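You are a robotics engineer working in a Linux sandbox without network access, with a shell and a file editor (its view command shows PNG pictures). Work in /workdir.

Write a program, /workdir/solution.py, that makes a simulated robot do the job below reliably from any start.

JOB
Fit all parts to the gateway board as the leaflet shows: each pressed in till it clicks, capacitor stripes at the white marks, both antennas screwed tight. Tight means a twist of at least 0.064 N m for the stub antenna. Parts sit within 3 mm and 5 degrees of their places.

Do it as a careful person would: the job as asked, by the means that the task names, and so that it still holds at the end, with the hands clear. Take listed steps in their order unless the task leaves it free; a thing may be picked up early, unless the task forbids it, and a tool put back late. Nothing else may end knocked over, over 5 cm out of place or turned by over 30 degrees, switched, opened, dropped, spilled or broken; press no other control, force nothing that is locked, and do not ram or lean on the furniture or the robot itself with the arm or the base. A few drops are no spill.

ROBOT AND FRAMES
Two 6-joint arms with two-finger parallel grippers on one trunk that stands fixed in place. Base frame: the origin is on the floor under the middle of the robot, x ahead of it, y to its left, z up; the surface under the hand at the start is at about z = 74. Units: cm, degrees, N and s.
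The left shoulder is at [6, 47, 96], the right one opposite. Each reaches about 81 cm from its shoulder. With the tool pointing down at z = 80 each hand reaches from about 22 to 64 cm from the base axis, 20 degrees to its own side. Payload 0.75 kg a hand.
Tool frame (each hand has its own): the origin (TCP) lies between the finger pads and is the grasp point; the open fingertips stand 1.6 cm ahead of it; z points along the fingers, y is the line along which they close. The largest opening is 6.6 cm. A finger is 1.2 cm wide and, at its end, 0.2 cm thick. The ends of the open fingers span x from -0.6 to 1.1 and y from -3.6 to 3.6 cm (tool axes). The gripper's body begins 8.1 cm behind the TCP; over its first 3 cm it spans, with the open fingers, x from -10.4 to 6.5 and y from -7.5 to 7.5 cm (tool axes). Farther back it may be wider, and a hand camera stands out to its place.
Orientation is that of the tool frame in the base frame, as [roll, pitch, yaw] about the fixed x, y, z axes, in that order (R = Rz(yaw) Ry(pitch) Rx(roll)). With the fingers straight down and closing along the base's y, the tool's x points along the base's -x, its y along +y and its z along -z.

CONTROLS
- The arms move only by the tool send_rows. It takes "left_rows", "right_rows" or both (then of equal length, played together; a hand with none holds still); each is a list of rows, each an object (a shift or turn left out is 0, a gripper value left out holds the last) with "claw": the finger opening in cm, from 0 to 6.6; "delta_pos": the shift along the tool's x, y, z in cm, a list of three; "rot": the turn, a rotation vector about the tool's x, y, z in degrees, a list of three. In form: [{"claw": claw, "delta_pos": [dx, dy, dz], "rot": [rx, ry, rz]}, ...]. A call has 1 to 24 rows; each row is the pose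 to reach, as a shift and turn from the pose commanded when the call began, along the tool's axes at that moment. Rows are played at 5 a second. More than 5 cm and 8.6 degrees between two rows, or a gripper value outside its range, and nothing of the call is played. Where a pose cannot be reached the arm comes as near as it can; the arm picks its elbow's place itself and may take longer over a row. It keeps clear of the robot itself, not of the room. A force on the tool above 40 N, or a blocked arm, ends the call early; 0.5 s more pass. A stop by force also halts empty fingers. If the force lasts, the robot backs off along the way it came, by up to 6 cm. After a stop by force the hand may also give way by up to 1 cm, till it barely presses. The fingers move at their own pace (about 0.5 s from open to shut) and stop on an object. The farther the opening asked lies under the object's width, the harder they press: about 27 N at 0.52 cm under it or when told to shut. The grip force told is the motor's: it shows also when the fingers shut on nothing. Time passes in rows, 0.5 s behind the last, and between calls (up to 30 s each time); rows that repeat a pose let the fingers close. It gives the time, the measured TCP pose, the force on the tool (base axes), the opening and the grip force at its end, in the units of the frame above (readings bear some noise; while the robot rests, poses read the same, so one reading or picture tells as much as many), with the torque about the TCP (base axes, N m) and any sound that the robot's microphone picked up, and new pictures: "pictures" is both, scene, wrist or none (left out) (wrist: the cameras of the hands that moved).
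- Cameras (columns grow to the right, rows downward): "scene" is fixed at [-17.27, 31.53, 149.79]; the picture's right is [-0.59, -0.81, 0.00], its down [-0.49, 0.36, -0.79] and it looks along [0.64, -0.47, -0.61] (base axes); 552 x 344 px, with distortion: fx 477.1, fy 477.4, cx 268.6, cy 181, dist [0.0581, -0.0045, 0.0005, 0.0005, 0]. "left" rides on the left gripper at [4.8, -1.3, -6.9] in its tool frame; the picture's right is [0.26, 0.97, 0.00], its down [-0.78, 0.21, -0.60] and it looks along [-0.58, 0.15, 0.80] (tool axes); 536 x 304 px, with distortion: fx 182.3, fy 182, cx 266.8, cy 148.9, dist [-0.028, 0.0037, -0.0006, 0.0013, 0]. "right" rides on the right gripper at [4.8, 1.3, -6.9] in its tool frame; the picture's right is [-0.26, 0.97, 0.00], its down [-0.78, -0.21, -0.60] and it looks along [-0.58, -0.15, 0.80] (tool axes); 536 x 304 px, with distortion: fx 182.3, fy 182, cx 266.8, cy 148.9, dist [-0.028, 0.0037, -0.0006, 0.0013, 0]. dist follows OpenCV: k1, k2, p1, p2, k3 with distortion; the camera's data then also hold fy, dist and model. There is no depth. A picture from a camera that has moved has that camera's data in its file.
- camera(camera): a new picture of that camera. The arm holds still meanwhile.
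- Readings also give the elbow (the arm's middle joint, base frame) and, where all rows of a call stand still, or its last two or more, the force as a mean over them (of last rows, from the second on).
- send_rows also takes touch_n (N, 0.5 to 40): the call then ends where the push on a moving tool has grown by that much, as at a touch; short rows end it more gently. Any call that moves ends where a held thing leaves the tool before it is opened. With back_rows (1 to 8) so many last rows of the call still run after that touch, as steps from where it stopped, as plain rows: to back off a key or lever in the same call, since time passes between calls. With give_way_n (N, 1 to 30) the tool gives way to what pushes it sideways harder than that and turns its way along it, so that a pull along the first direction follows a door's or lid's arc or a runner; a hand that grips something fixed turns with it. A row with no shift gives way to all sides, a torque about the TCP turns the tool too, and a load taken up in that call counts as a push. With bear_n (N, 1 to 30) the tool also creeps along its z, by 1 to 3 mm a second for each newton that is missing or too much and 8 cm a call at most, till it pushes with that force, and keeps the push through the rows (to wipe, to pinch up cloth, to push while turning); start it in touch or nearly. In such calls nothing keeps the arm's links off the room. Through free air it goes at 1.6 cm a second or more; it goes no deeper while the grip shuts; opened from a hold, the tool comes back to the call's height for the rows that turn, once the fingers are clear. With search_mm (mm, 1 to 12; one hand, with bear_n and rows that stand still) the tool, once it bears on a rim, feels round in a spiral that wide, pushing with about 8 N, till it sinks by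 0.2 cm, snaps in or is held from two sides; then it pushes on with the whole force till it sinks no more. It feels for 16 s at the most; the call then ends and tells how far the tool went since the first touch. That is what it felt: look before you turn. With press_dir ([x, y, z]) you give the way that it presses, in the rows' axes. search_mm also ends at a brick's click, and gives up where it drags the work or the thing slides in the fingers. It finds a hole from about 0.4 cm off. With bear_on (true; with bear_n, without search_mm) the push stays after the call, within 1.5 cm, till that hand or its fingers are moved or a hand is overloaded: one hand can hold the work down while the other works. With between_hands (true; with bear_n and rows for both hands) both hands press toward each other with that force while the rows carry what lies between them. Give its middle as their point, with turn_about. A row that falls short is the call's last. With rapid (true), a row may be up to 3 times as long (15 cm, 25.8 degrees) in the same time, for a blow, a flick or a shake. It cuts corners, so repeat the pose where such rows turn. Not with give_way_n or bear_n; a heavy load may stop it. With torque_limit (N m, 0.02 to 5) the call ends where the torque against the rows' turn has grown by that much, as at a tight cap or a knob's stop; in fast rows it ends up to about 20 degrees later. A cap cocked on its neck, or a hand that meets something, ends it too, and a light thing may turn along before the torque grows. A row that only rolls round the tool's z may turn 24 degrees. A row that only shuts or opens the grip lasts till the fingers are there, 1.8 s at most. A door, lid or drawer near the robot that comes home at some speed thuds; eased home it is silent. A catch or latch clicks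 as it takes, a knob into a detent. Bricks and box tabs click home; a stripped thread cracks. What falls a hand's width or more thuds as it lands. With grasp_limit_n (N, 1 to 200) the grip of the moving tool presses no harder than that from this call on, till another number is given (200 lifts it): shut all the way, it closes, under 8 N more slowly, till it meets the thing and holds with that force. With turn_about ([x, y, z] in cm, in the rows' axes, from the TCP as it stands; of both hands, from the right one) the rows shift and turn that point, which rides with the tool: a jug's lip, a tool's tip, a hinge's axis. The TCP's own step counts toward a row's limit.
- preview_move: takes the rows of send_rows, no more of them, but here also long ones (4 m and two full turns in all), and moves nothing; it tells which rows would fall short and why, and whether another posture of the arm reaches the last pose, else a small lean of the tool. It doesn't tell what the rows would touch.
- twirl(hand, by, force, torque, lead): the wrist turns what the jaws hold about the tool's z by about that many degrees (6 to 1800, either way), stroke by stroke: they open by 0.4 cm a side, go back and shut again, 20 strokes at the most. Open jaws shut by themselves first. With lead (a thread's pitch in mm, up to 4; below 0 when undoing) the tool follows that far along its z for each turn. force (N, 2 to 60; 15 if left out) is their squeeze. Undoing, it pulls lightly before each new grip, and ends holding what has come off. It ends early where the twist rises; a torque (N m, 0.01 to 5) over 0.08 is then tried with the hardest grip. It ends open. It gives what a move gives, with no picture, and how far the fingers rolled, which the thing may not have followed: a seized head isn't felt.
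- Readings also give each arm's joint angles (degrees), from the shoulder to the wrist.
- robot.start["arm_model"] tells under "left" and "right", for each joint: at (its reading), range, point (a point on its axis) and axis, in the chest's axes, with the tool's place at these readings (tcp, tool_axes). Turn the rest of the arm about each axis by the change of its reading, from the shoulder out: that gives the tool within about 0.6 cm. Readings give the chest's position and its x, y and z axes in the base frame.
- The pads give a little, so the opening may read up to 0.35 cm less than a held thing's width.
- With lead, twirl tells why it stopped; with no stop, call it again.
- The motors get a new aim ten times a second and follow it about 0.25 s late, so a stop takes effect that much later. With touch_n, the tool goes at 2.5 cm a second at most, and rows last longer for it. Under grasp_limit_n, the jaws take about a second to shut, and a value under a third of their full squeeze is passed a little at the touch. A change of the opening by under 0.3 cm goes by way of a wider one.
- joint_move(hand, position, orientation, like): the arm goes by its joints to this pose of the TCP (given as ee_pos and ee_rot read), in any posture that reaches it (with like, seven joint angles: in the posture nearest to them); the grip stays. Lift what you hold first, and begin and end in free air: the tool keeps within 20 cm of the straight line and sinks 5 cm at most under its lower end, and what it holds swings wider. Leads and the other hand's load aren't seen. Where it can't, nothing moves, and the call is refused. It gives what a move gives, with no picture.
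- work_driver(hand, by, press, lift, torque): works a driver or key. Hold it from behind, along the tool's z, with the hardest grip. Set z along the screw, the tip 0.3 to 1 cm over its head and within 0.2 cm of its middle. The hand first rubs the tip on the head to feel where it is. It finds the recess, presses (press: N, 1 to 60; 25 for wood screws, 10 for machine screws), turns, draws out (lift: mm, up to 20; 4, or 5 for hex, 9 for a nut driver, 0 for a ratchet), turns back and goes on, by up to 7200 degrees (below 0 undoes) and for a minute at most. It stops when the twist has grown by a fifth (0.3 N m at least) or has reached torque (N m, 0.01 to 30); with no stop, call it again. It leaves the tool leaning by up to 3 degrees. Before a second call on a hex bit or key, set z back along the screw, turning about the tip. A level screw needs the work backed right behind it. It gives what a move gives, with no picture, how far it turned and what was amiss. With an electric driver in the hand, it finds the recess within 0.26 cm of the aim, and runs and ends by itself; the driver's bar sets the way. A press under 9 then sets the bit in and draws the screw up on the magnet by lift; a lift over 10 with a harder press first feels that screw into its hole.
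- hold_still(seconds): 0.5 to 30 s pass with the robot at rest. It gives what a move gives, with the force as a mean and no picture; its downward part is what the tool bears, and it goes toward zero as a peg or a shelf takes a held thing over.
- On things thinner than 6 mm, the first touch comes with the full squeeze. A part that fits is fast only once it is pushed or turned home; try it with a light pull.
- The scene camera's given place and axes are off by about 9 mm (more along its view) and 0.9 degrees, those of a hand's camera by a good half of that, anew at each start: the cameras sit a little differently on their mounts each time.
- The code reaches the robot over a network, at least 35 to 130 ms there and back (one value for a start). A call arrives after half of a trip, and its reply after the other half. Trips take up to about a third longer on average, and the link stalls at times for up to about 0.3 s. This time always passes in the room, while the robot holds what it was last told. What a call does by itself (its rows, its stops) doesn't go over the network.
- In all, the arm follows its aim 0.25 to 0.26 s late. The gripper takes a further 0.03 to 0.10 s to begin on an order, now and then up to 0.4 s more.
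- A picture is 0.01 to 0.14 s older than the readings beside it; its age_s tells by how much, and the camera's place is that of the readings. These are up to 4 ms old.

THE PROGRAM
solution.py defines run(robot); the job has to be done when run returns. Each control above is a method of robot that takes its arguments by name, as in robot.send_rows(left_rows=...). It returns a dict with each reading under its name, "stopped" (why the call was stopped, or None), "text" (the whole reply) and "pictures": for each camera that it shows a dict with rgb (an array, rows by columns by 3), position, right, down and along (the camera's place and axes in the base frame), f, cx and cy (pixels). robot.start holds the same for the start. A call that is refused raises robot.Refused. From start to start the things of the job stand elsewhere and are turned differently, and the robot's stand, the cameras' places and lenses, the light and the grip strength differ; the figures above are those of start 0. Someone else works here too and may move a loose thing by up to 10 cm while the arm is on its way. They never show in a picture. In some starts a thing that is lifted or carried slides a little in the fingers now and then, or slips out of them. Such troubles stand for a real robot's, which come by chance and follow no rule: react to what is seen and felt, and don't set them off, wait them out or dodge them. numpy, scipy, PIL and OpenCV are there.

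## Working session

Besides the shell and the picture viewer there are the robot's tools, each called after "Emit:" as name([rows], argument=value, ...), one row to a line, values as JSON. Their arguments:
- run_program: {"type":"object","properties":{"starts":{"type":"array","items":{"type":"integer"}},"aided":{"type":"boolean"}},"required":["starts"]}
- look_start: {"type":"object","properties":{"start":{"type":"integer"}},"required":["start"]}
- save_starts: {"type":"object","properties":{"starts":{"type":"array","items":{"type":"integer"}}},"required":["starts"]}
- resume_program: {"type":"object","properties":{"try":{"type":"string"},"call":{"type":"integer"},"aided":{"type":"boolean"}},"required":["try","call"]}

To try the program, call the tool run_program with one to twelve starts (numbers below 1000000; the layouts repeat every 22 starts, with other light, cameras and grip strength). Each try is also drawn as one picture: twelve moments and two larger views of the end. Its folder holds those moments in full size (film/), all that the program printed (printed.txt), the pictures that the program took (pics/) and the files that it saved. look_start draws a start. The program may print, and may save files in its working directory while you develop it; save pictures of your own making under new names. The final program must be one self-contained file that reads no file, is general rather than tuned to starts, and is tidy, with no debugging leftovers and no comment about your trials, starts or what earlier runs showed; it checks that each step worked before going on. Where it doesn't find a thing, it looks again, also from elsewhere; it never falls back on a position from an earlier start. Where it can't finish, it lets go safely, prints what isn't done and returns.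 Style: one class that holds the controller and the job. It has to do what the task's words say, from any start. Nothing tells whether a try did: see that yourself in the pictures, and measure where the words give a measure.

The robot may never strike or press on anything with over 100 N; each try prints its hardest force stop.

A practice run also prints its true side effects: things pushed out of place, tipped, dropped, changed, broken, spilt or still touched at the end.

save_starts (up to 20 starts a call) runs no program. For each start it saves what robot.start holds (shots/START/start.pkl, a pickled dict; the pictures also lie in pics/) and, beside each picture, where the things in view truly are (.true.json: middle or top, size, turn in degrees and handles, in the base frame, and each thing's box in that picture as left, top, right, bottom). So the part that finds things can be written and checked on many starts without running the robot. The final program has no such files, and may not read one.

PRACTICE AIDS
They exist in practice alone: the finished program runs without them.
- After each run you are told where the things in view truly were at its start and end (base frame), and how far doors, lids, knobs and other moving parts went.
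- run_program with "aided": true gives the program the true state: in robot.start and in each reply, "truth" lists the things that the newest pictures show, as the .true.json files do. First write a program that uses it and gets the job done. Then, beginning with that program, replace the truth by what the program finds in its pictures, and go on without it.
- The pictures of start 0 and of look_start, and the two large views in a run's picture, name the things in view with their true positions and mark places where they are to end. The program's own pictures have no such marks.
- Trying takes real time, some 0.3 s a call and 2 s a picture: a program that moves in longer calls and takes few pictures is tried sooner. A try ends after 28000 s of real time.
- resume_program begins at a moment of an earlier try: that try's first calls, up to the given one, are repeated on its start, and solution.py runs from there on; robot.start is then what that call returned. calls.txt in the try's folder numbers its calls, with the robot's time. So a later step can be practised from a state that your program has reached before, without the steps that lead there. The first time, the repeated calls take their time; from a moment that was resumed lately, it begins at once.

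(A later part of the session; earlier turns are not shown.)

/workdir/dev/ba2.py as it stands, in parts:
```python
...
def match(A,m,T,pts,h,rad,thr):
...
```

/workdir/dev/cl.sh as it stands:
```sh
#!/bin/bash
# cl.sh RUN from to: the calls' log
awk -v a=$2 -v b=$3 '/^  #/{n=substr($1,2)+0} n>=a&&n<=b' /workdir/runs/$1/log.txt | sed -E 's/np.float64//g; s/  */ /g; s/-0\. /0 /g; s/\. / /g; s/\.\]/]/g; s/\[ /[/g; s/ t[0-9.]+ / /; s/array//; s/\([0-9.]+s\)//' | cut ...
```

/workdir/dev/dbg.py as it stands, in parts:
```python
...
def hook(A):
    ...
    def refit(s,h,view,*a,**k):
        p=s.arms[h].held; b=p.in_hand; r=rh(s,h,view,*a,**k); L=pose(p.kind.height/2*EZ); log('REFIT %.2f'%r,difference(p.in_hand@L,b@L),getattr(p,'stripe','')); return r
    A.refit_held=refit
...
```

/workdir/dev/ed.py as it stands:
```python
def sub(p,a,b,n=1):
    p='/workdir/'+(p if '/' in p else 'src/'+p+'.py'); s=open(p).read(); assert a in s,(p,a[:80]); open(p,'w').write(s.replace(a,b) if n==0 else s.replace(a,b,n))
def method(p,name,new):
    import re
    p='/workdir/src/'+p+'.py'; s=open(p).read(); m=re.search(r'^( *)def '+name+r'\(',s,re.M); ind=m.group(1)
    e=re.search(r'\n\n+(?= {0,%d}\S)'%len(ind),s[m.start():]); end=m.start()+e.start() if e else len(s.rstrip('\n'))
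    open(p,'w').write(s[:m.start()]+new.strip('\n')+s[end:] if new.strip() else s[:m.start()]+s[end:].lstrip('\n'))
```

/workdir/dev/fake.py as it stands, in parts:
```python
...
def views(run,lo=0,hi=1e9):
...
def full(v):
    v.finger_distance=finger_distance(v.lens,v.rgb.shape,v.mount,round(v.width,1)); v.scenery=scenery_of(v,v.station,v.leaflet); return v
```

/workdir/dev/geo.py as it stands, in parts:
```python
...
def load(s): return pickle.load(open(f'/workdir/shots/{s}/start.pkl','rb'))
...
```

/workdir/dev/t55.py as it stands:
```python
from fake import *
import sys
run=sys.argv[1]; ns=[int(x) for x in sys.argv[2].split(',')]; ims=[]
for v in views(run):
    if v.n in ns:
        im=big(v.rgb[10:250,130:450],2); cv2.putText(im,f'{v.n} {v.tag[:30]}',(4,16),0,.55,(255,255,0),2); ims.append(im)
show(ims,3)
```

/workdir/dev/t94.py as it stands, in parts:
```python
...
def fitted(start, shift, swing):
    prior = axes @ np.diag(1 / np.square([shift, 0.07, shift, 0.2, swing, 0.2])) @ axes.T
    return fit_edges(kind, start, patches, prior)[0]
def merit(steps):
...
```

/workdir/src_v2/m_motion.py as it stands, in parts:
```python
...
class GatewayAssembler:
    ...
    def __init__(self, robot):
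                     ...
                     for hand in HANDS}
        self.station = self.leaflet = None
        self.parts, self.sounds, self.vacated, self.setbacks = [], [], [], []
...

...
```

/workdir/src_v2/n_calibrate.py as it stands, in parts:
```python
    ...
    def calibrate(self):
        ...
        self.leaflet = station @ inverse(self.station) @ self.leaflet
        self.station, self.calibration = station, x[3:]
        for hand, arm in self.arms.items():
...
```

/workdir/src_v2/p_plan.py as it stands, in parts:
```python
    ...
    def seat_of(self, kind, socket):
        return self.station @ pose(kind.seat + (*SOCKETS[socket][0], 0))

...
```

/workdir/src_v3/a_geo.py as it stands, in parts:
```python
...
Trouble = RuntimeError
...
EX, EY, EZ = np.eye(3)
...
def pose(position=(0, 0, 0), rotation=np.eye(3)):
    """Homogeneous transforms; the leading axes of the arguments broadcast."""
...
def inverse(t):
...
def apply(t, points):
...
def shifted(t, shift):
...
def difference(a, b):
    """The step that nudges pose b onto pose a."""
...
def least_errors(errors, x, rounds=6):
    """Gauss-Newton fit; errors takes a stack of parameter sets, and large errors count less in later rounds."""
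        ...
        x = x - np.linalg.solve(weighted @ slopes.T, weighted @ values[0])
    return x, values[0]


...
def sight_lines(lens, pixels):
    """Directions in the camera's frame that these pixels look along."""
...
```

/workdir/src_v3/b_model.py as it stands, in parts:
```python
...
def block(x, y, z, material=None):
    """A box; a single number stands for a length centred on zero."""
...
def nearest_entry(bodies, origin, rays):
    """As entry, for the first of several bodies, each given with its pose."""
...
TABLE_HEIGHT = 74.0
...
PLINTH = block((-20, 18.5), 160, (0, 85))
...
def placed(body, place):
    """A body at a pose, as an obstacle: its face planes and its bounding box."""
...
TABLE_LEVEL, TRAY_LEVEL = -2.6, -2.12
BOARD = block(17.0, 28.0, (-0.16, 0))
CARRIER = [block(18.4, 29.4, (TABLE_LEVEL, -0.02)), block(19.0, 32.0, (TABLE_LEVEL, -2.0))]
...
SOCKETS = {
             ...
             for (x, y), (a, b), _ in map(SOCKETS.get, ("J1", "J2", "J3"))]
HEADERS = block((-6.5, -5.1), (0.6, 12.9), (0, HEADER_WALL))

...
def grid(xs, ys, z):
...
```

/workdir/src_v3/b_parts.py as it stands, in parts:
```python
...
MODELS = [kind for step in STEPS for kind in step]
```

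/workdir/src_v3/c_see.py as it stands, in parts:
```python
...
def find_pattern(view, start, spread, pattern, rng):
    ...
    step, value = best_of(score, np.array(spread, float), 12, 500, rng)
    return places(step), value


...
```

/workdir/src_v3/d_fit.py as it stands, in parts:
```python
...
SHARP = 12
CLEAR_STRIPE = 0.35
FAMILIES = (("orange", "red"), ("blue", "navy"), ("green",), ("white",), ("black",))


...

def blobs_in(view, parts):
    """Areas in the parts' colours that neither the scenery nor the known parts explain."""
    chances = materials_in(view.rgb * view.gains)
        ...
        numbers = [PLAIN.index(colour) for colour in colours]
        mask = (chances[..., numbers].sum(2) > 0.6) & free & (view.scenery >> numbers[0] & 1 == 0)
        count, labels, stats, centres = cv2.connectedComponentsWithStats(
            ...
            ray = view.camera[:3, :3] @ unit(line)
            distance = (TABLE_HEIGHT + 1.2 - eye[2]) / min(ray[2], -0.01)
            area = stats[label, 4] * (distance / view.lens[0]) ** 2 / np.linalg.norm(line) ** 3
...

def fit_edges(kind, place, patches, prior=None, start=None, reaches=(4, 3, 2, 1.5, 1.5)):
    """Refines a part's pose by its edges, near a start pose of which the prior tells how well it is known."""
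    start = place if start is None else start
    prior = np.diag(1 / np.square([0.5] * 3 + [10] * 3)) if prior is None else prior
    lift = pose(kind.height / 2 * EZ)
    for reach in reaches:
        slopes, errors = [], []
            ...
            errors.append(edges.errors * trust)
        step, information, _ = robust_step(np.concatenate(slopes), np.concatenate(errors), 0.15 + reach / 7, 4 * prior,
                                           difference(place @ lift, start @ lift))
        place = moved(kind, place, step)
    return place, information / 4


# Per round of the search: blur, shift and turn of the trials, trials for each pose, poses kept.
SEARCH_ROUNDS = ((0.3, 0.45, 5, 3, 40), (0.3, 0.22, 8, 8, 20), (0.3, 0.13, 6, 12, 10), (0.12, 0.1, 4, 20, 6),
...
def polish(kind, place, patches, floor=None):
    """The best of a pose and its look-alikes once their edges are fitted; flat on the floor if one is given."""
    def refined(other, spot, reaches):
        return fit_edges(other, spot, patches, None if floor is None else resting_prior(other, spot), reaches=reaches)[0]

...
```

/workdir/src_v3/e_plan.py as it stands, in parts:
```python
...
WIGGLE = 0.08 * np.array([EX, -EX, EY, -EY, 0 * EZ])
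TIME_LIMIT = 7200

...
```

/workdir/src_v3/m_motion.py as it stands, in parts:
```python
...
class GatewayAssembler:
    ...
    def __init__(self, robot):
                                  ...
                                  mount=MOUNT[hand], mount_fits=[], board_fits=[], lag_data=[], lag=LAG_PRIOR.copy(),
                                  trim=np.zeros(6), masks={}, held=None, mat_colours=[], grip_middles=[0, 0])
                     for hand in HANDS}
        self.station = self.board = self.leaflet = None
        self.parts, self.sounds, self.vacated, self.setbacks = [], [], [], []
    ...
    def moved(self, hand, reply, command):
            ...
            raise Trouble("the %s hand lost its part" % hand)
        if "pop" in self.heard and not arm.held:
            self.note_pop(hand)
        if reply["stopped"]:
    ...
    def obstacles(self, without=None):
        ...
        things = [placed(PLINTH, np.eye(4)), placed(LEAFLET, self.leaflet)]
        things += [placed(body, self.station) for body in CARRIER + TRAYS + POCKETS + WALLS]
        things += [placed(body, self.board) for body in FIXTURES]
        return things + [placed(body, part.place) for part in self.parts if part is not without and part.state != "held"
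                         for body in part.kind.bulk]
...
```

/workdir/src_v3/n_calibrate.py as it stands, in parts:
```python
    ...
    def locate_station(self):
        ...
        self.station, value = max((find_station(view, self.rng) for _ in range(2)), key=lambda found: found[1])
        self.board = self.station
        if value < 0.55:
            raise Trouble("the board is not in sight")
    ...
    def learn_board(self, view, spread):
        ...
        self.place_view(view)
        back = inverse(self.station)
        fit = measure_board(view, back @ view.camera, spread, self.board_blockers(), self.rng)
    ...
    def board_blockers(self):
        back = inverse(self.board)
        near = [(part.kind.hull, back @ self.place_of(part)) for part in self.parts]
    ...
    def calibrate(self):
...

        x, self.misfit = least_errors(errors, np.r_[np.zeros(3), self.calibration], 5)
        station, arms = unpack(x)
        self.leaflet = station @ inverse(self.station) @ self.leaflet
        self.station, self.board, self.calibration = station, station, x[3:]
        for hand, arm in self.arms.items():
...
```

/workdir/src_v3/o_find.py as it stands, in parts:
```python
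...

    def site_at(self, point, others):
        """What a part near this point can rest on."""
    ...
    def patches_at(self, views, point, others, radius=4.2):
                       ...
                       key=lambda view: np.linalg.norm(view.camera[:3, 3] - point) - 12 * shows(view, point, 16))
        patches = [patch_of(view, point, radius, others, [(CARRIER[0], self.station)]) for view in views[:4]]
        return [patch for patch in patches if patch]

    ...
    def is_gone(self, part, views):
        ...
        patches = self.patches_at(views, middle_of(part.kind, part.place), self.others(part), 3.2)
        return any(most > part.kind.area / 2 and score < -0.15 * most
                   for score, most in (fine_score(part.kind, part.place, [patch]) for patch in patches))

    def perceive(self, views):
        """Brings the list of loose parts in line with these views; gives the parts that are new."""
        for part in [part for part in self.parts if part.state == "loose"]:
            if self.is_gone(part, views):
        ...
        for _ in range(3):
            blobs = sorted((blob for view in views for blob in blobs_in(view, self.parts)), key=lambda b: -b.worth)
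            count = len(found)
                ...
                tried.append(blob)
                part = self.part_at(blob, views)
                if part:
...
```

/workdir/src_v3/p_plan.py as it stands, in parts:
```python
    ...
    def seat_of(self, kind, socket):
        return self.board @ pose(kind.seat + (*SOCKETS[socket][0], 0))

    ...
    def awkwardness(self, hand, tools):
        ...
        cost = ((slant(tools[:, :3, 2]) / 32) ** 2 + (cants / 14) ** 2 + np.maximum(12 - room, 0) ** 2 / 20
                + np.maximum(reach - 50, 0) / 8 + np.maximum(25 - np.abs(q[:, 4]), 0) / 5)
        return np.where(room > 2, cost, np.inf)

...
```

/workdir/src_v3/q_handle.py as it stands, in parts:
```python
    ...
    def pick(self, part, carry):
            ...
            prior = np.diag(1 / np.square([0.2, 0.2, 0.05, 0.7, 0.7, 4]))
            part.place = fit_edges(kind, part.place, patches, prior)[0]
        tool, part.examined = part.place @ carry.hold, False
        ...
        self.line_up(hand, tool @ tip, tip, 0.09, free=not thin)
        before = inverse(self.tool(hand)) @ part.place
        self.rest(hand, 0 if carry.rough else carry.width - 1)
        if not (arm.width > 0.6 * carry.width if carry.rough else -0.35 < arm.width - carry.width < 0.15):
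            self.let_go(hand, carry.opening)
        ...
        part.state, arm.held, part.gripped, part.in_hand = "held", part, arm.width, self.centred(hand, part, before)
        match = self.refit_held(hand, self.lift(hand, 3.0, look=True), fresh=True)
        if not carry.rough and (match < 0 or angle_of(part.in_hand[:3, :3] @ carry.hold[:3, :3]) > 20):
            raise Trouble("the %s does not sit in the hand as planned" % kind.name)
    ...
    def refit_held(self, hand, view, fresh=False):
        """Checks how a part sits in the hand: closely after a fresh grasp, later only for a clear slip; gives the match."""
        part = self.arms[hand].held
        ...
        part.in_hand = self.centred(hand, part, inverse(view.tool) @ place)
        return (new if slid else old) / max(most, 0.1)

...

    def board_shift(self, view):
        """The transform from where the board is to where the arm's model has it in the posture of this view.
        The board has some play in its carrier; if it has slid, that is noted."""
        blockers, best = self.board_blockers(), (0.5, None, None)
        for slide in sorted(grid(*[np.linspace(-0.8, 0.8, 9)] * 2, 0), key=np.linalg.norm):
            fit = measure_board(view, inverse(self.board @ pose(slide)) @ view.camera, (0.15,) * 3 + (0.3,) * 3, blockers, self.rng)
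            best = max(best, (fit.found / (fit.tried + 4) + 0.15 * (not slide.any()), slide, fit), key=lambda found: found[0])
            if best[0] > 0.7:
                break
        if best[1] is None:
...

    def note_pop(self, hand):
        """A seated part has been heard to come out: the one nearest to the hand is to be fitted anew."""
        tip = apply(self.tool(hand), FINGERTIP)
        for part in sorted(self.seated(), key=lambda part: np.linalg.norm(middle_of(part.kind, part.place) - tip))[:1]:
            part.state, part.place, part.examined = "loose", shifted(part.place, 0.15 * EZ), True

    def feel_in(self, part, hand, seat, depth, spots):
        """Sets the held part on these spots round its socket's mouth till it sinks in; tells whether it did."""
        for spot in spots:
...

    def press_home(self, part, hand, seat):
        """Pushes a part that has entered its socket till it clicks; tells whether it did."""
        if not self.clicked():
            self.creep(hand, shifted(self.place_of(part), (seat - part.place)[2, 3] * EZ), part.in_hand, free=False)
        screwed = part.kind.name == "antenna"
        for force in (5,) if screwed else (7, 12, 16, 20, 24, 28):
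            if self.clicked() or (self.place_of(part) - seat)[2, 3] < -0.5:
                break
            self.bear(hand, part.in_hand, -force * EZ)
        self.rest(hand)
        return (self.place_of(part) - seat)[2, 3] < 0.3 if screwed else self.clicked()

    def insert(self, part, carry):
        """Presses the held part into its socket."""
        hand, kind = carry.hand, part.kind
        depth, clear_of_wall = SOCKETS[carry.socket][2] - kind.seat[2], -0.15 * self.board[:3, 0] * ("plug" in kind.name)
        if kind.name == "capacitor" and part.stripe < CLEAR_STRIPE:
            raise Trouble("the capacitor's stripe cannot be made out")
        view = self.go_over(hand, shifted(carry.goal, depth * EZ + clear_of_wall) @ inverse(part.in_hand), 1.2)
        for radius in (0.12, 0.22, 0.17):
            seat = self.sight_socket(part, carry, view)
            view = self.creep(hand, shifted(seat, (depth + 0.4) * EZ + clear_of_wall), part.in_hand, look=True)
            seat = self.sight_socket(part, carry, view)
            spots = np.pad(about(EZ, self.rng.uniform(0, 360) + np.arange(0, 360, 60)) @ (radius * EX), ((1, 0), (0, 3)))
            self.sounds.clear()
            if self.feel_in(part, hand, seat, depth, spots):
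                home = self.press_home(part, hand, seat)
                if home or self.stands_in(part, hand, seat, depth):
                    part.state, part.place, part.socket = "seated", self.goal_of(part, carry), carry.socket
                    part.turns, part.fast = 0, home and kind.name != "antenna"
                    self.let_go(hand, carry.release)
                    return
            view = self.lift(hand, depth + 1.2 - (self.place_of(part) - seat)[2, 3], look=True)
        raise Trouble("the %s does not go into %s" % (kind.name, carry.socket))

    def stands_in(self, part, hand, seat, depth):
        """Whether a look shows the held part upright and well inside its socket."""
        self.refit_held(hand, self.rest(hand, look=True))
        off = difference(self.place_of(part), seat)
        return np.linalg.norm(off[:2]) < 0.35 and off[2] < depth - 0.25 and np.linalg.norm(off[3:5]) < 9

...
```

```bash
cd /workdir/dev; cat > e30.py <<'E'
from ed import *
# 1: the board stays where the station is
sub('m_motion',"self.station = self.board = self.leaflet = None","self.station = self.leaflet = None")
sub('m_motion',"""        things += [placed(body, self.station) for body in CARRIER + TRAYS + POCKETS + WALLS]
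        things += [placed(body, self.board) for body in FIXTURES]
""","""        things += [placed(body, self.station) for body in CARRIER + TRAYS + POCKETS + WALLS + FIXTURES]
""")
sub('n_calibrate',"        self.board = self.station\n","")
sub('n_calibrate',"back = inverse(self.board)","back = inverse(self.station)")
sub('n_calibrate',"self.station, self.board, self.calibration = station, station, x[3:]","self.station, self.calibration = station, x[3:]")
sub('n_calibrate',"x, self.misfit = least_errors(errors, np.r_[np.zeros(3), self.calibration], 5)","x = least_errors(errors, np.r_[np.zeros(3), self.calibration], 5)")
sub('a_geo',"    return x, values[0]\n","    return x\n")
sub('p_plan',"return self.board @ pose","return self.station @ pose")
sub('q_handle',"self.board[:3, 0]","self.station[:3, 0]")
method('q_handle','board_shift','''
    def board_shift(self, view):
        """The transform from where the board is to where the arm's model has it in the posture of this view."""
        fit = measure_board(view, inverse(self.station) @ view.camera, (0.25, 0.25, 0.1, 0.3, 0.3, 0.5),
                            self.board_blockers(), self.rng)
        shift, tip = view.camera @ inverse(self.station @ fit.camera), apply(view.tool, FINGERTIP)
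        trusted = fit.found >= max(30, 0.55 * fit.tried) and np.linalg.norm(apply(shift, tip) - tip) < 0.6
        return shift if trusted else np.eye(4)
''')
sub('m_motion',"grip_middles=[0, 0]","grip_middles=[0]")
# 2
sub('p_plan',"+ np.maximum(reach - 50, 0) / 8 + np.maximum(25 - np.abs(q[:, 4]), 0) / 5)","""+ np.maximum(reach - 50, 0) / 8 + np.maximum(25 - np.abs(q[:, 4]), 0) / 5
                + np.maximum(50 - q[:, 2], 0) ** 2 / 100)""")
sub('e_plan',"TIME_LIMIT = 7200","""# Offsets at which a socket may truly lie from where it is seen, and how likely each is.
OFFSETS = grid(*[np.linspace(-0.36, 0.36, 19)] * 2, 0)
OFFSET_ODDS = (1 + np.square(OFFSETS).sum(1) / 0.03) ** -2.5
TIME_LIMIT = 4500


def catches(misses):
    \"\"\"How likely a part finds its socket if it is set down this far off.\"\"\"
    return 0.8 * np.exp(-np.square(misses[..., :2]).sum(-1) / 0.016)""")
method('q_handle','feel_in','''
    def feel_in(self, part, hand, seat, depth, tries):
        """Sets the held part down where its socket's mouth most likely is, till it sinks in; tells whether it did."""
        odds, level = OFFSET_ODDS, depth
        for attempt in range(tries):
            mouth = shifted(seat, OFFSETS[(catches(OFFSETS[:, None] - OFFSETS) @ odds).argmax()] + level * EZ)
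            if attempt:
                self.hop(hand, part.in_hand, max(self.place_of(part)[2, 3], mouth[2, 3]) + 0.15)
            self.touch_down(hand, mouth, part.in_hand, 0.35)
            offs = [(self.place_of(part) - seat)[:3, 3]]
            for force in (4, 9, 15, 20):
                self.bear(hand, part.in_hand, -force * EZ, self.pull(part, mouth) + WIGGLE[-1 if force < 9 else 0:])
                offs.append((self.place_of(part) - seat)[:3, 3])
                astray = min(np.linalg.norm((part.place - aim)[:2, 3]) for aim in (mouth, seat)) > 0.2
                if self.clicked() or offs[-1][2] < depth - 0.3 and not astray:
                    return True
                if force > 9 and (astray or offs[-1][2] > offs[1][2] - 0.12):
                    break
            odds = odds * (1 - catches(OFFSETS - np.array(offs)[:, None]).max(0))
            level = np.clip(offs[0][2], depth, depth + 0.3)
        return False

    def pull(self, part, aim):
        """The sideways shift that draws the held part back toward the pose that it is aimed at."""
        return np.clip((aim - self.place_of(part))[:3, 3] * (0.8, 0.8, 0), -0.15, 0.15)
''')
method('q_handle','press_home','''
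    def press_home(self, part, hand, seat):
        """Pushes a part that has entered its socket till it clicks; tells whether it did."""
        entered, screwed = self.place_of(part), part.kind.name == "antenna"
        if not self.clicked():
            self.creep(hand, shifted(entered, (seat - entered)[2, 3] * EZ), part.in_hand, free=False)
        for force in (5,) if screwed else (7, 12, 16, 20, 24, 28):
            if self.clicked() or (self.place_of(part) - seat)[2, 3] < -0.5:
                break
            self.bear(hand, part.in_hand, -force * EZ, [self.pull(part, entered)])
        self.rest(hand)
        return (self.place_of(part) - seat)[2, 3] < 0.3 if screwed else self.clicked()
''')
method('q_handle','insert','''
    def insert(self, part, carry):
        """Presses the held part into its socket."""
        hand, kind = carry.hand, part.kind
        depth = SOCKETS[carry.socket][2] - kind.seat[2]
        over = depth * EZ - 0.15 * self.station[:3, 0] * ("plug" in kind.name)
        if kind.name == "capacitor" and part.stripe < CLEAR_STRIPE:
            raise Trouble("the capacitor's stripe cannot be made out")
        view = self.go_over(hand, shifted(carry.goal, over) @ inverse(part.in_hand), 1.2)
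        self.setbacks.append(Record(point=middle_of(kind, carry.goal), hand=hand, axes=self.tool(hand)[:3, :3]))
        for tries in (4, 8):
            seat = self.sight_socket(part, carry, view)
            view = self.creep(hand, shifted(seat, over + 0.4 * EZ), part.in_hand, look=True)
            seat = self.sight_socket(part, carry, view)
            if self.feel_in(part, hand, seat, depth, tries):
                home = self.press_home(part, hand, seat)
                if home or self.stands_in(part, hand, seat, depth):
                    self.settle(part, carry.socket, self.goal_of(part, carry), home and kind.name != "antenna")
                    self.let_go(hand, carry.release)
                    return
            view = self.lift(hand, depth + 1.2 - (self.place_of(part) - seat)[2, 3], look=True)
        raise Trouble("the %s does not go into %s" % (kind.name, carry.socket))

    def settle(self, part, socket, place, fast):
        """Notes that a part is in its socket; till it is fast, it still has to be pushed or screwed home."""
        part.state, part.socket, part.place, part.fast, part.turns = "seated", socket, place, fast, 0
''')
sub('q_handle',"np.linalg.norm(off[:2]) < 0.35 and","np.linalg.norm(off[:2]) < 0.25 and")
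method('q_handle','note_pop','''
    def note_pop(self, hand):
        """A seated part has been heard to come out: the one nearest to the hand is to be pushed home anew."""
        tip = apply(self.tool(hand), FINGERTIP)
        clipped = [part for part in self.seated() if part.kind.name != "antenna"]
        for part in sorted(clipped, key=lambda part: np.linalg.norm(middle_of(part.kind, part.place) - tip))[:1]:
            part.fast = False
''')
sub('m_motion','''        if "pop" in self.heard and not arm.held:''','''        if "pop" in self.heard and not (arm.held and "snap" in self.sounds):''')
sub('q_handle','''        before = inverse(self.tool(hand)) @ part.place
''','''        before = inverse(self.tool(hand)) @ part.place
        self.sounds.clear()
''')
E
python e30.py; grep -n "board\b" ../src/[m-s]*.py | grep self.board | head; grep -n "pop" ../runs/02[145]_*/log.txt | cut -c1-200
```

```text
../src/n_calibrate.py:137:        fit = measure_board(view, back @ view.camera, spread, self.board_blockers(), self.rng)
../runs/021_start12/log.txt:875:  #636 t1273.8 lift/pick r* [11.87  0.27  4.51] rv [112.5  98.9 -62.1] F [-1. -0. -5.] w 2.44 27.7  heard: pop | stops so far: 1, the hardest at 48 N
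../runs/021_start5/log.txt:98:  #82 t217.0 rest/press_home r* [ 5.78  0.66 -0.05] rv [ -1.5  -0.6 179.7] F [-5. -2.  0.] w 2.56 28.9  heard: pop
../runs/025_start12/log.txt:1253:  #897 t1922.9 creep/line_up r* [-0.69 11.92  1.58] rv [-0.9 -2.3  7.8] F [ -7. -10.   3.] w 2.02 23.7  heard: pop | stops so far: 1, the hardest at 45 N
../runs/025_start5/log.txt:264:  #206 t554.2 rest/let_go r [-0.09  4.52  2.25] z [ 0.01 -0.65 -0.76] F [ 1.  1. -2.] w 3.98 0.0  heard: pop
```

```bash
cd /workdir/dev; ./cl.sh 025_start5 196 212 220; grep -h "^text\|heard" ../runs/025_start5/log.txt | awk -F'heard' '{print $2}' | sort | uniq -c; python - <<'E'
import pickle
C=pickle.load(open('/workdir/runs/025_start5/calls.pkl','rb'))
for i in (203,204,205): print(C[i][2]['text'][-300:]); print('--')
E
```

```text
 #196 travel/go_over r* [0.2 3.54 2.03] rv [0 0.4 -0.1] F [2 0 3] w 2.51 29.9 
REFIT 0.45 [0 0 0 0 0 0] 
SIGHT_SOCKET seat [-0.04 3.84 0 ] fix [-0.05 0.04 -0.07] part-seat [0.24 -0.3 2.03 0.08 0.28 -0.07] 
 #197 creep/insert r* [-0.06 3.77 1.22] rv [-0.2 0.3 0.2] F [1 -1 3] w 2.51 30.4 
REFIT 0.45 [0 0 0 0 0 0] 
SIGHT_SOCKET seat [-0.06 3.85 0.01] fix [-0.06 0.05 -0.06] part-seat [0 -0.08 1.21 0.07 0.18 0.22] 
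 #198 creep/line_up r* [0.05 3.86 1.04] rv [0.2 0 0.2] F [8 4 -3] w 2.51 29.4 
 #199 creep/line_up r* [-0.11 3.91 0.9 ] rv [0.5 0.2 0 ] F [3 2 -4] w 2.51 29.9 
 #200 creep/line_up r* [-0.16 3.86 0.98] rv [0.3 0.2 -0.1] F [4 3 -3] w 2.51 28.9 
 #201 creep/line_up r* [0.08 3.87 0.98] rv [0.3 -0.3 0.3] F [5 2 -3] w 2.51 29.9 
 #202 dip/touch_down r* [-0.01 3.78 0.89] rv [0.1 -0.2 0 ] F [-2 -1 4] w 2.51 30.0 
 #203 bear/feel_in r* [-0.03 3.78 0.8 ] rv [0 0 0] F [-3 -3 5] w 2.51 29.9 
 #204 bear/feel_in r* [-0.04 3.77 0.28] rv [0 -0.2 0.3] F [6 2 3] w 2.51 30.2 heard: snap
FEEL_IN heat sink True off [0.02 -0.08 0.27 0.24 -0.29 0.37] depth 0.93 
 #205 rest/press_home r* [-0.01 3.78 0.21] rv [0.1 -0.3 0.4] F [7 3 -4] w 2.51 29.9 
PRESS_HOME heat sink True off [0.05 -0.07 0.2 0.33 -0.45 0.49] 
 #206 rest/let_go r [-0.09 4.52 2.25] z [0.01 -0.65 -0.76] F [1 1 -2] w 3.98 0.0 heard: pop
 #207 lift/let_go r [-0.14 4.5 5.8 ] z [0.01 -0.65 -0.76] F [1 0 -5] w 3.98 0.0 
CHECKPOINT 207 heat sink [53 -31.1 77.8] up[0 0 1] m1.03 ex cpu 56
PLAN heat sink [53 -31.1 77.8] up[0 0 1] m1.03 ex -> right U1 more0 slant 0>0 w2.60+1.4 tip[0 0 0.76] y[-1 0 0] camup 0.0>0.0 
 #208 rest/pick r [-0.16 4.44 5.85] z [0 -0.65 -0.76] F [-1 0 -1] w 6.59 0.1 
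 #209 travel/go_over r [0.01 3.89 5.06] z [0 0 -1] F [1 1 4] w 6.59 0.0 
PERCEIVE 
TROUBLE the heat sink has been moved
CHECKPOINT 209 heat sink [30 -21 74.8] up[0 0 1] m0.96 cpu 56
 #210 travel/look_from r [-20.4 14.48 2.88] z [-0.36 -0.2 -0.91] F [2 1 4] w 6.59 0.1 
 #211 travel/look_from r [-23.1 16.46 3.05] z [0 -0.59 -0.81] F [-4 -4 3] w 6.59 0.1 
PERCEIVE heat sink [30 -21 74.9] up[0 0 1] m1.09 ex 
CHECKPOINT 211 heat sink [30 -21 74.9] up[0 0 1] m1.09 ex cpu 57
PLAN heat sink [30 -21 74.9] up[0 0 1] m1.09 ex -> right U1 more0 slant 0>0 w2.60+1.4 tip[0 0 0.76] y[-1 0 0] camup 0.0>0.0 
 #212 travel/go_over r [-22.95 14.3 2.04] z [0 0 -1] F [0 0 4] w 6.59 0.0 
      1 : pop
      5 : snap
ger_force: 30.2
right_joint angles: [32.8, 57.5, 0.0, 58.2, -35.4, 89.3, -47.5]
right_elbow: [30.27, -31.6, 107.27]
right joints allow a turn about the tool's z of: [220.0, -120.0]
chest position: [-0.0, -0.01, 96.01]
chest axes: [[1.0, 0.0, -0.0001], [0.0, 1.0, 0.0], [0.0001, 0.0, 1.0]]
heard: snap
--
51
right_finger_force: 29.9
right_joint angles: [32.8, 57.5, 0.0, 58.2, -35.4, 89.0, -47.5]
right_elbow: [30.27, -31.6, 107.27]
right joints allow a turn about the tool's z of: [220.0, -120.0]
chest position: [-0.0, -0.01, 96.01]
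chest axes: [[1.0, 0.0, -0.0001], [0.0, 1.0, 0.0], [0.0001, 0.0, 1.0]]
--
ight_finger_force: 0.0
right_joint angles: [32.8, 57.5, 0.0, 58.2, -35.4, 89.3, -47.5]
right_elbow: [30.27, -31.6, 107.27]
right joints allow a turn about the tool's z of: [220.0, -120.0]
chest position: [-0.01, -0.01, 96.01]
chest axes: [[1.0, 0.0, 0.0], [0.0, 1.0, 0.0], [0.0, 0.0, 1.0]]
heard: pop
--
```

```bash
cd /workdir/dev; cat > e31.py <<'E'
from ed import *
sub('q_handle','''        self.rest(hand)
        return (self.place_of(part) - seat)[2, 3] < 0.3 if screwed''','''        self.bear(hand, part.in_hand, -3 * EZ)
        return (self.place_of(part) - seat)[2, 3] < 0.3 if screwed''')
sub('q_handle',"for force in (5,) if screwed else (7, 12, 16, 20, 24, 28):","for force in () if screwed else (7, 12, 16, 20, 24, 28):")
method('q_handle','let_go','''
    def let_go(self, hand, opening, pushing=False):
        """Opens the fingers where they are, with the arm at ease or still pushing, and draws them up."""
        self.arms[hand].held = None
        if pushing:
            self.send(hand, [self.arms[hand].command], opening)
        else:
            self.rest(hand, opening)
        self.lift(hand, 3.5)
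''')
sub('q_handle','''                    self.let_go(hand, carry.release)
                    return
''','''                    return self.let_go(hand, carry.release, pushing=True)
''')
sub('d_fit','''# Per round of the search''','''def belies(kind, place, patch):
    """Whether a patch shows neither the colours nor the edges of a part at this pose."""
    score, most = fine_score(kind, place, [patch])
    if most < 0.4 * kind.area or score > -0.15 * most:
        return False
    place = fit_edges(kind, place, [patch], np.diag(1 / np.square([0.12, 0.12, 0.08, 1, 1, 2])), reaches=(3, 2))
    (score, most), edges = fine_score(kind, place, [patch]), find_edges(kind, place, patch, 1.5)
    support = (edges.weights * edges.strength * np.exp(-edges.errors ** 2 / 2)).sum() / (edges.weights.sum() + 1)
    return score < (0.3 - 2 * support) * most


# Per round of the search''')
sub('d_fit',"        step, information, _ = robust_step(np.concatenate(slopes), np.concatenate(errors), 0.15 + reach / 7, 4 * prior,\n                                           difference(place @ lift, start @ lift))",
 "        step = robust_step(np.concatenate(slopes), np.concatenate(errors), 0.15 + reach / 7, 4 * prior,\n                           difference(place @ lift, start @ lift))[0]")
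sub('d_fit',"    return place, information / 4\n","    return place\n")
sub('d_fit','''def fit_edges(kind, place, patches, prior=None, start=None, reaches=(4, 3, 2, 1.5, 1.5)):
    """Refines a part's pose by its edges, near a start pose of which the prior tells how well it is known."""
    start = place if start is None else start
''','''def fit_edges(kind, place, patches, prior=None, reaches=(4, 3, 2, 1.5, 1.5)):
    """Refines a part's pose by its edges; the prior tells how well the pose is known beforehand."""
''')
sub('d_fit',"    lift = pose(kind.height / 2 * EZ)\n    for reach in reaches:","    start, lift = place, pose(kind.height / 2 * EZ)\n    for reach in reaches:")
sub('d_fit',"reaches=reaches)[0]","reaches)")
sub('q_handle',"fit_edges(kind, part.place, patches, prior)[0]","fit_edges(kind, part.place, patches, prior)")
sub('q_handle',"fit_edges(kind, start, patches, prior)[0]","fit_edges(kind, start, patches, prior)")
sub('o_find','''        return any(most > part.kind.area / 2 and score < -0.15 * most
                   for score, most in (fine_score(part.kind, part.place, [patch]) for patch in patches))''','''        return any(belies(part.kind, part.place, patch) for patch in patches)''')
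sub('q_handle','''        match = self.refit_held(hand, self.lift(hand, 3.0, look=True), fresh=True)
        if not carry.rough and (match < 0 or angle_of''','''        seen = self.refit_held(hand, self.lift(hand, 3.0, look=True), fresh=True)
        if not carry.rough and (not seen or angle_of''')
sub('q_handle','''later only for a clear slip; gives the match."""''','''later only for a clear slip; tells if it shows."""''')
sub('q_handle',"        return (new if slid else old) / max(most, 0.1)","        return not belies(kind, place, patches[0])")
E
python e31.py; grep -n "fit_edges" ../src/*.py | cut -c1-150; grep -n "let_go" ../src/*.py | cut -c1-150; sed -i "s/log('REFIT %.2f'%r/log('REFIT %d'%r/" dbg.py
python t55.py 025_start0 208,209,214,216,220,225; python t70.py 025_start0 0 150 450
```

```text
../src/d_fit.py:183:def fit_edges(kind, place, patches, prior=None, reaches=(4, 3, 2, 1.5, 1.5)):
../src/d_fit.py:206:    place = fit_edges(kind, place, [patch], np.diag(1 / np.square([0.12, 0.12, 0.08, 1, 1, 2])), reaches=(3, 2))
../src/d_fit.py:380:        return fit_edges(other, spot, patches, None if floor is None else resting_prior(other, spot), reaches)
../src/q_handle.py:31:            part.place = fit_edges(kind, part.place, patches, prior)
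../src/q_handle.py:72:            return fit_edges(kind, start, patches, prior)
../src/q_handle.py:47:            self.let_go(hand, carry.opening)
../src/q_handle.py:91:    def let_go(self, hand, opening, pushing=False):
../src/q_handle.py:109:        self.let_go(hand, carry.release)
../src/q_handle.py:192:                    return self.let_go(hand, carry.release, pushing=True)
../src/s_job.py:87:                        self.let_go(hand, arm.width + 1)
160 stands_in mediu0 [59.1, -18.7, 78.5] -90 t4
161 insert mediu0 [59.3, -18.6, 79.4] -90 t4
162 insert mediu0 [58.9, -19.0, 78.7] -90 t4
177 stands_in mediu0 [58.2, -19.3, 77.8] -90 t2
178 insert mediu0 [58.2, -19.3, 79.3] -90 t2
179 insert mediu0 [58.7, -19.3, 78.3] -90 t4
192 stands_in mediu0 [58.4, -19.0, 77.6] -90 t4
194 let_go mediu0 [58.4, -19.0, 77.4] -90 t10
214 go_over mediu0 [58.3, -19.1, 77.4] -90 t10
```

View /workdir/v/a.png

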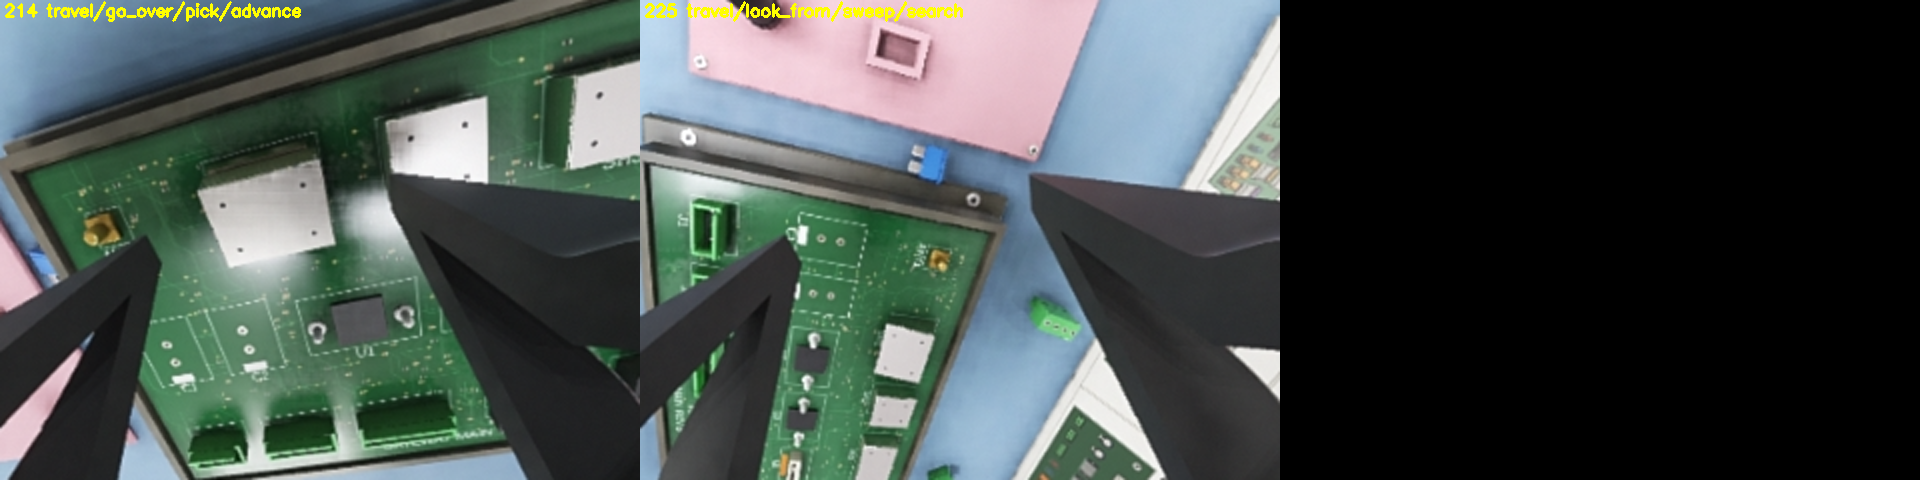

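```bash
cd /workdir/dev; cat > e32.py <<'E'
from ed import *
sub('d_fit','''def blobs_in(view, parts):
    """Areas in the parts' colours that neither the scenery nor the known parts explain."""''','''def blobs_in(view, parts, scenery, floor):
    """Areas in the parts' colours that neither the scenery nor the known parts explain."""''')
sub('d_fit',"(view.scenery >> numbers[0] & 1 == 0)","(scenery >> numbers[0] & 1 == 0)")
sub('d_fit',"distance = (TABLE_HEIGHT + 1.2 - eye[2])","distance = (floor + 1.2 - eye[2])")
method('d_fit','scenery_of','''
def coarse_rays(view):
    """The sight lines of every fourth pixel of every fourth row."""
    v, u = np.mgrid[0:view.rgb.shape[0]:4, 0:view.rgb.shape[1]:4]
    return (sight_lines(view.lens, np.stack([u, v], -1) + 1.5) @ view.camera[:3, :3].T).reshape(*u.shape, 3)


def meets(view, rays, bodies, place):
    return np.isfinite(nearest_entry([(body, place) for body in bodies], view.camera[:3, 3], rays))


def material_bits(view, regions):
    """For each pixel, a bit for each material that is named with one of the coarse regions there."""
    bits = np.zeros(view.rgb.shape[:2], np.uint16)
    for where, materials in regions:
        wide = cv2.resize(cv2.dilate(where.astype(np.uint8), np.ones((3, 3))), bits.shape[::-1])
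        bits |= wide * np.uint16(sum(1 << MATERIALS.index(material) for material in materials))
    return bits


def scenery_of(view, station, leaflet):
    """For each pixel, the materials that the fixed things there can look like."""
    rays, eye = coarse_rays(view), view.camera[:3, 3]
    depth = (TABLE_HEIGHT - eye[2]) / np.minimum(rays[..., 2], -1e-3)
    away = (np.abs(apply(inverse(station), eye + rays * depth[..., None])[..., :2] - (9.5, 0)) > (37, 64)).any(-1)
    away |= nearest_entry([(PLINTH, np.eye(4)), (LEAFLET, leaflet), (LEAFLET_MARGIN, leaflet)], eye, rays) < depth
    trays = meets(view, rays, TRAYS, station)
    in_sight = trays & (view.finger_distance[::4, ::4] > 5)
    white = materials_in(view.rgb[::4, ::4] * view.gains)[..., PLAIN.index("white")]
    washed_out = white[in_sight].sum() > 0.2 * in_sight.sum()
    return material_bits(view, ((away, PLAIN[2:]), (trays & washed_out, ["white"]),
                                (meets(view, rays, CARRIER, station), ["black", "white", "gold"]),
                                (meets(view, rays, (BOARD, HEADERS), station), ["green"])))


def board_scenery(view, station):
    """The same in more detail for a search on the board, beside which nothing counts."""
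    rays, light = coarse_rays(view), tones(view.rgb * view.gains)[..., 2]
    bare = meets(view, rays, [BOARD], station)
    bits = material_bits(view, ((~meets(view, rays, [BOARD_SPACE], station), PLAIN),
                                (~bare | meets(view, rays, FIXTURES + CHIPS, station), ["black"]),
                                (meets(view, rays, [HEADERS], station), ["green"])))
    usual = np.median(light[::4, ::4][bare]) if bare.any() else np.inf
    return bits | (light < usual + 25) * np.uint16(1 << MATERIALS.index("green"))
''')
sub('b_model',"HEADERS = block(","""CHIPS = [block(2.0, (y - 1.0, y + 1.0), (0, 0.3)) for (_, y), _, _ in map(SOCKETS.get, ("U1", "U2"))]
BOARD_SPACE = block(18.4, 29.4, (0, 1.5))
HEADERS = block(""")
sub('o_find','''        patches = [patch_of(view, point, radius, others, [(CARRIER[0], self.station)]) for view in views[:4]]
''','''        screens, doubts = ((), ["green"]) if self.on_board(point) else ([(CARRIER[0], self.station)], PLAIN)
        patches = [patch_of(view, point, radius, others, screens, doubts) for view in views[:4]]
''')
sub('o_find','''    def site_at(self''','''    def on_board(self, point):
        return (np.abs(apply(inverse(self.station), point)[:2]) < (9.2, 14.7)).all()

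    def site_at(self''')
sub('o_find','''    def perceive(self, views):
        """Brings the list of loose parts in line with these views; gives the parts that are new."""
''','''    def perceive(self, views, board_too=False):
        """Brings the list of loose parts in line with these views; gives the parts that are new."""
        layers = [(view, view.scenery, TABLE_HEIGHT) for view in views]
        layers += [(view, board_scenery(view, self.station), self.station[2, 3]) for view in views if board_too]
''')
sub('o_find',"blobs = sorted((blob for view in views for blob in blobs_in(view, self.parts)), key=lambda b: -b.worth)",
 "blobs = sorted((blob for view, *layer in layers for blob in blobs_in(view, self.parts, *layer)), key=lambda b: -b.worth)")
sub('o_find',"part = self.part_at(blob, views)","part = self.part_at(blob, views, board_too and self.on_board(blob.point))")
method('o_find','part_at','''
    def part_at(self, blob, views, on_board):
        """The loose part that a blob shows, if any; on the board, only parts that are missing are looked for."""
        known = [part.kind for part in self.parts if on_board or part.state != "loose"]
        kinds = [kind for kind in MODELS if kind.colour in blob.colours and blob.area < 6 * kind.area
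                 and sum(other is kind for other in known) < len(kind.sockets)]
        patches = self.patches_at(views, blob.point, self.parts)
        if not kinds or not patches:
            return None
        fit = recognise(kinds, blob, self.site_at(blob.point, self.parts), patches, self.rng)
        close = sum(patch.scale > 9 for patch in patches)
        foot = apply(inverse(self.station) @ fit.place, fit.kind.hull.vertices)[:, 2].min()
        if on_board:
            plausible = foot < 2 and fit.score / fit.most + 2 * edge_support(fit.kind, fit.place, patches) > BOARD_PROOF
        else:
            plausible = (foot < TRAY_LEVEL + 1.2 and not self.on_board(middle_of(fit.kind, fit.place))
                         and fit.score > (0.3 if close else 0.05) * fit.most)
        if not plausible or fit.most < 0.4 * fit.kind.area:
            return None
        return Record(kind=fit.kind, place=fit.place, flat=fit.flat, match=fit.score / fit.most, state="loose",
                      examined=close > 1)
''')
sub('d_fit','''def belies(kind''','''def edge_support(kind, place, patches):
    """The share of a part's edges that the patches show where this pose has them."""
    found = [find_edges(kind, place, patch, 1.5) for patch in patches]
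    return (sum((edges.weights * edges.strength * np.exp(-edges.errors ** 2 / 2)).sum() for edges in found)
            / (sum(edges.weights.sum() for edges in found) + 1))


def belies(kind''')
sub('d_fit','''    (score, most), edges = fine_score(kind, place, [patch]), find_edges(kind, place, patch, 1.5)
    support = (edges.weights * edges.strength * np.exp(-edges.errors ** 2 / 2)).sum() / (edges.weights.sum() + 1)
    return score < (0.3 - 2 * support) * most''','''    score, most = fine_score(kind, place, [patch])
    return score < (0.3 - 2 * edge_support(kind, place, [patch])) * most''')
sub('d_fit',"CLEAR_STRIPE = 0.35\n","CLEAR_STRIPE = 0.35\nBOARD_PROOF = 1.2\n")
E
python e32.py
cat > t98.py <<'E'
# on-board recognition: seated parts as positives; all else false
from fake import *
import sys,lib
np.set_printoptions(precision=2,suppress=True,linewidth=200)
lib.BOARD_PROOF=-9
for a in sys.argv[1:]:
    run,r=a.split(':'); V=[full(v) for n in r.split(',') for v in views(run,int(n),int(n))]; v=V[-1]
    s=GatewayAssembler.__new__(GatewayAssembler); s.rng=np.random.default_rng(0); s.station,s.leaflet=v.station,v.leaflet; s.parts=[]; s.vacated=[]
    seated=[p for p in v.parts if p.state=='seated']
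    for p in seated: p.place=pose(apply(v.station,p.kind.seat+(*SOCKETS[p.socket][0],0)),p.place[:3,:3])
    for w in V: w.scenery[:]=np.where(w.scenery==0,0,w.scenery)
    pa=s.part_at; s.part_at=lambda b,vs,ob: pa(b,vs,ob) if ob else None
    t0=time.time(); F=s.perceive(V,True)
    print(a,'%.0fs'%(time.time()-t0),'seated',[p.socket for p in seated if any(shows(w,middle_of(p.kind,p.place),5) for w in V)])
    for f in F:
        m=middle_of(f.kind,f.place); P=s.patches_at(V,m,s.others(f)); near=min(seated,key=lambda p:np.linalg.norm(middle_of(p.kind,p.place)-m),default=None)
        d=np.linalg.norm(middle_of(near.kind,near.place)-m) if near else 99
        print('   ',f.kind.name,apply(inverse(s.station),m),'up',f.place[2,:3],'m%.2f e%.2f'%(f.match,edge_support(f.kind,f.place,P)),len(P),'OK %.2f'%d if d<1 and near.kind is f.kind else 'wrongkind' if d<1.5 else 'FALSE')
E
python - <<'E'
from fake import *
for run in ('025_start0','025_start12','024_start3','024_start9','025_start2'):
    print(run,[(v.n,v.tag[:14]) for v in views(run,100,900) if (('let_go/insert' in v.tag) or 'sweep' in v.tag and np.abs(apply(inverse(v.station),v.camera[:3,3])[:2]).max()<16)])
E
```

```text
025_start0 [(112, 'lift/let_go/in'), (194, 'lift/let_go/in'), (224, 'travel/look_fr'), (248, 'travel/look_fr'), (264, 'travel/look_fr'), (269, 'travel/look_fr'), (303, 'travel/look_fr'), (304, 'travel/look_fr'), (310, 'travel/look_fr'), (311, 'travel/look_fr'), (312, 'travel/look_fr'), (313, 'travel/look_fr'), (314, 'travel/look_fr'), (320, 'travel/look_fr'), (346, 'travel/look_fr'), (362, 'travel/look_fr'), (369, 'travel/look_fr'), (370, 'travel/look_fr'), (371, 'travel/look_fr'), (376, 'travel/look_fr'), (413, 'travel/look_fr'), (414, 'travel/look_fr'), (419, 'travel/look_fr'), (457, 'lift/let_go/in'),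 (481, 'lift/let_go/in'), (560, 'lift/let_go/in'), (587, 'lift/let_go/in'), (609, 'lift/let_go/in'), (635, 'lift/let_go/in'), (676, 'lift/let_go/in'), (703, 'lift/let_go/in'), (750, 'lift/let_go/in'), (792, 'lift/let_go/in')]
025_start12 [(113, 'lift/let_go/in'), (152, 'lift/let_go/in'), (174, 'lift/let_go/in'), (198, 'lift/let_go/in'), (274, 'travel/look_fr'), (445, 'travel/look_fr'), (479, 'travel/look_fr'), (481, 'travel/look_fr'), (512, 'lift/let_go/in'), (545, 'lift/let_go/in'), (569, 'lift/let_go/in'), (595, 'lift/let_go/in'), (620, 'lift/let_go/in'), (658, 'lift/let_go/in'), (681, 'lift/let_go/in'), (766, 'lift/let_go/in')]
024_start3 [(116, 'lift/let_go/in'), (161, 'lift/let_go/in'), (234, 'lift/let_go/in')]
024_start9 [(124, 'lift/let_go/in'), (159, 'lift/let_go/in'), (201, 'lift/let_go/in'), (226, 'lift/let_go/in'), (276, 'lift/let_go/in'), (302, 'lift/let_go/in'), (440, 'travel/look_fr'), (441, 'travel/look_fr'), (442, 'travel/look_fr'), (444, 'travel/look_fr'), (445, 'travel/look_fr'), (466, 'travel/look_fr'), (467, 'travel/look_fr'), (470, 'travel/look_fr')]
025_start2 [(109, 'lift/let_go/in'), (140, 'lift/let_go/in'), (161, 'lift/let_go/in'), (182, 'lift/let_go/in'), (228, 'lift/let_go/in'), (250, 'travel/look_fr'), (251, 'travel/look_fr'), (253, 'travel/look_fr'), (295, 'lift/let_go/in'), (326, 'lift/let_go/in'), (361, 'lift/let_go/in'), (390, 'lift/let_go/in'), (415, 'lift/let_go/in'), (441, 'lift/let_go/in'), (483, 'lift/let_go/in'), (564, 'lift/let_go/in')]
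```

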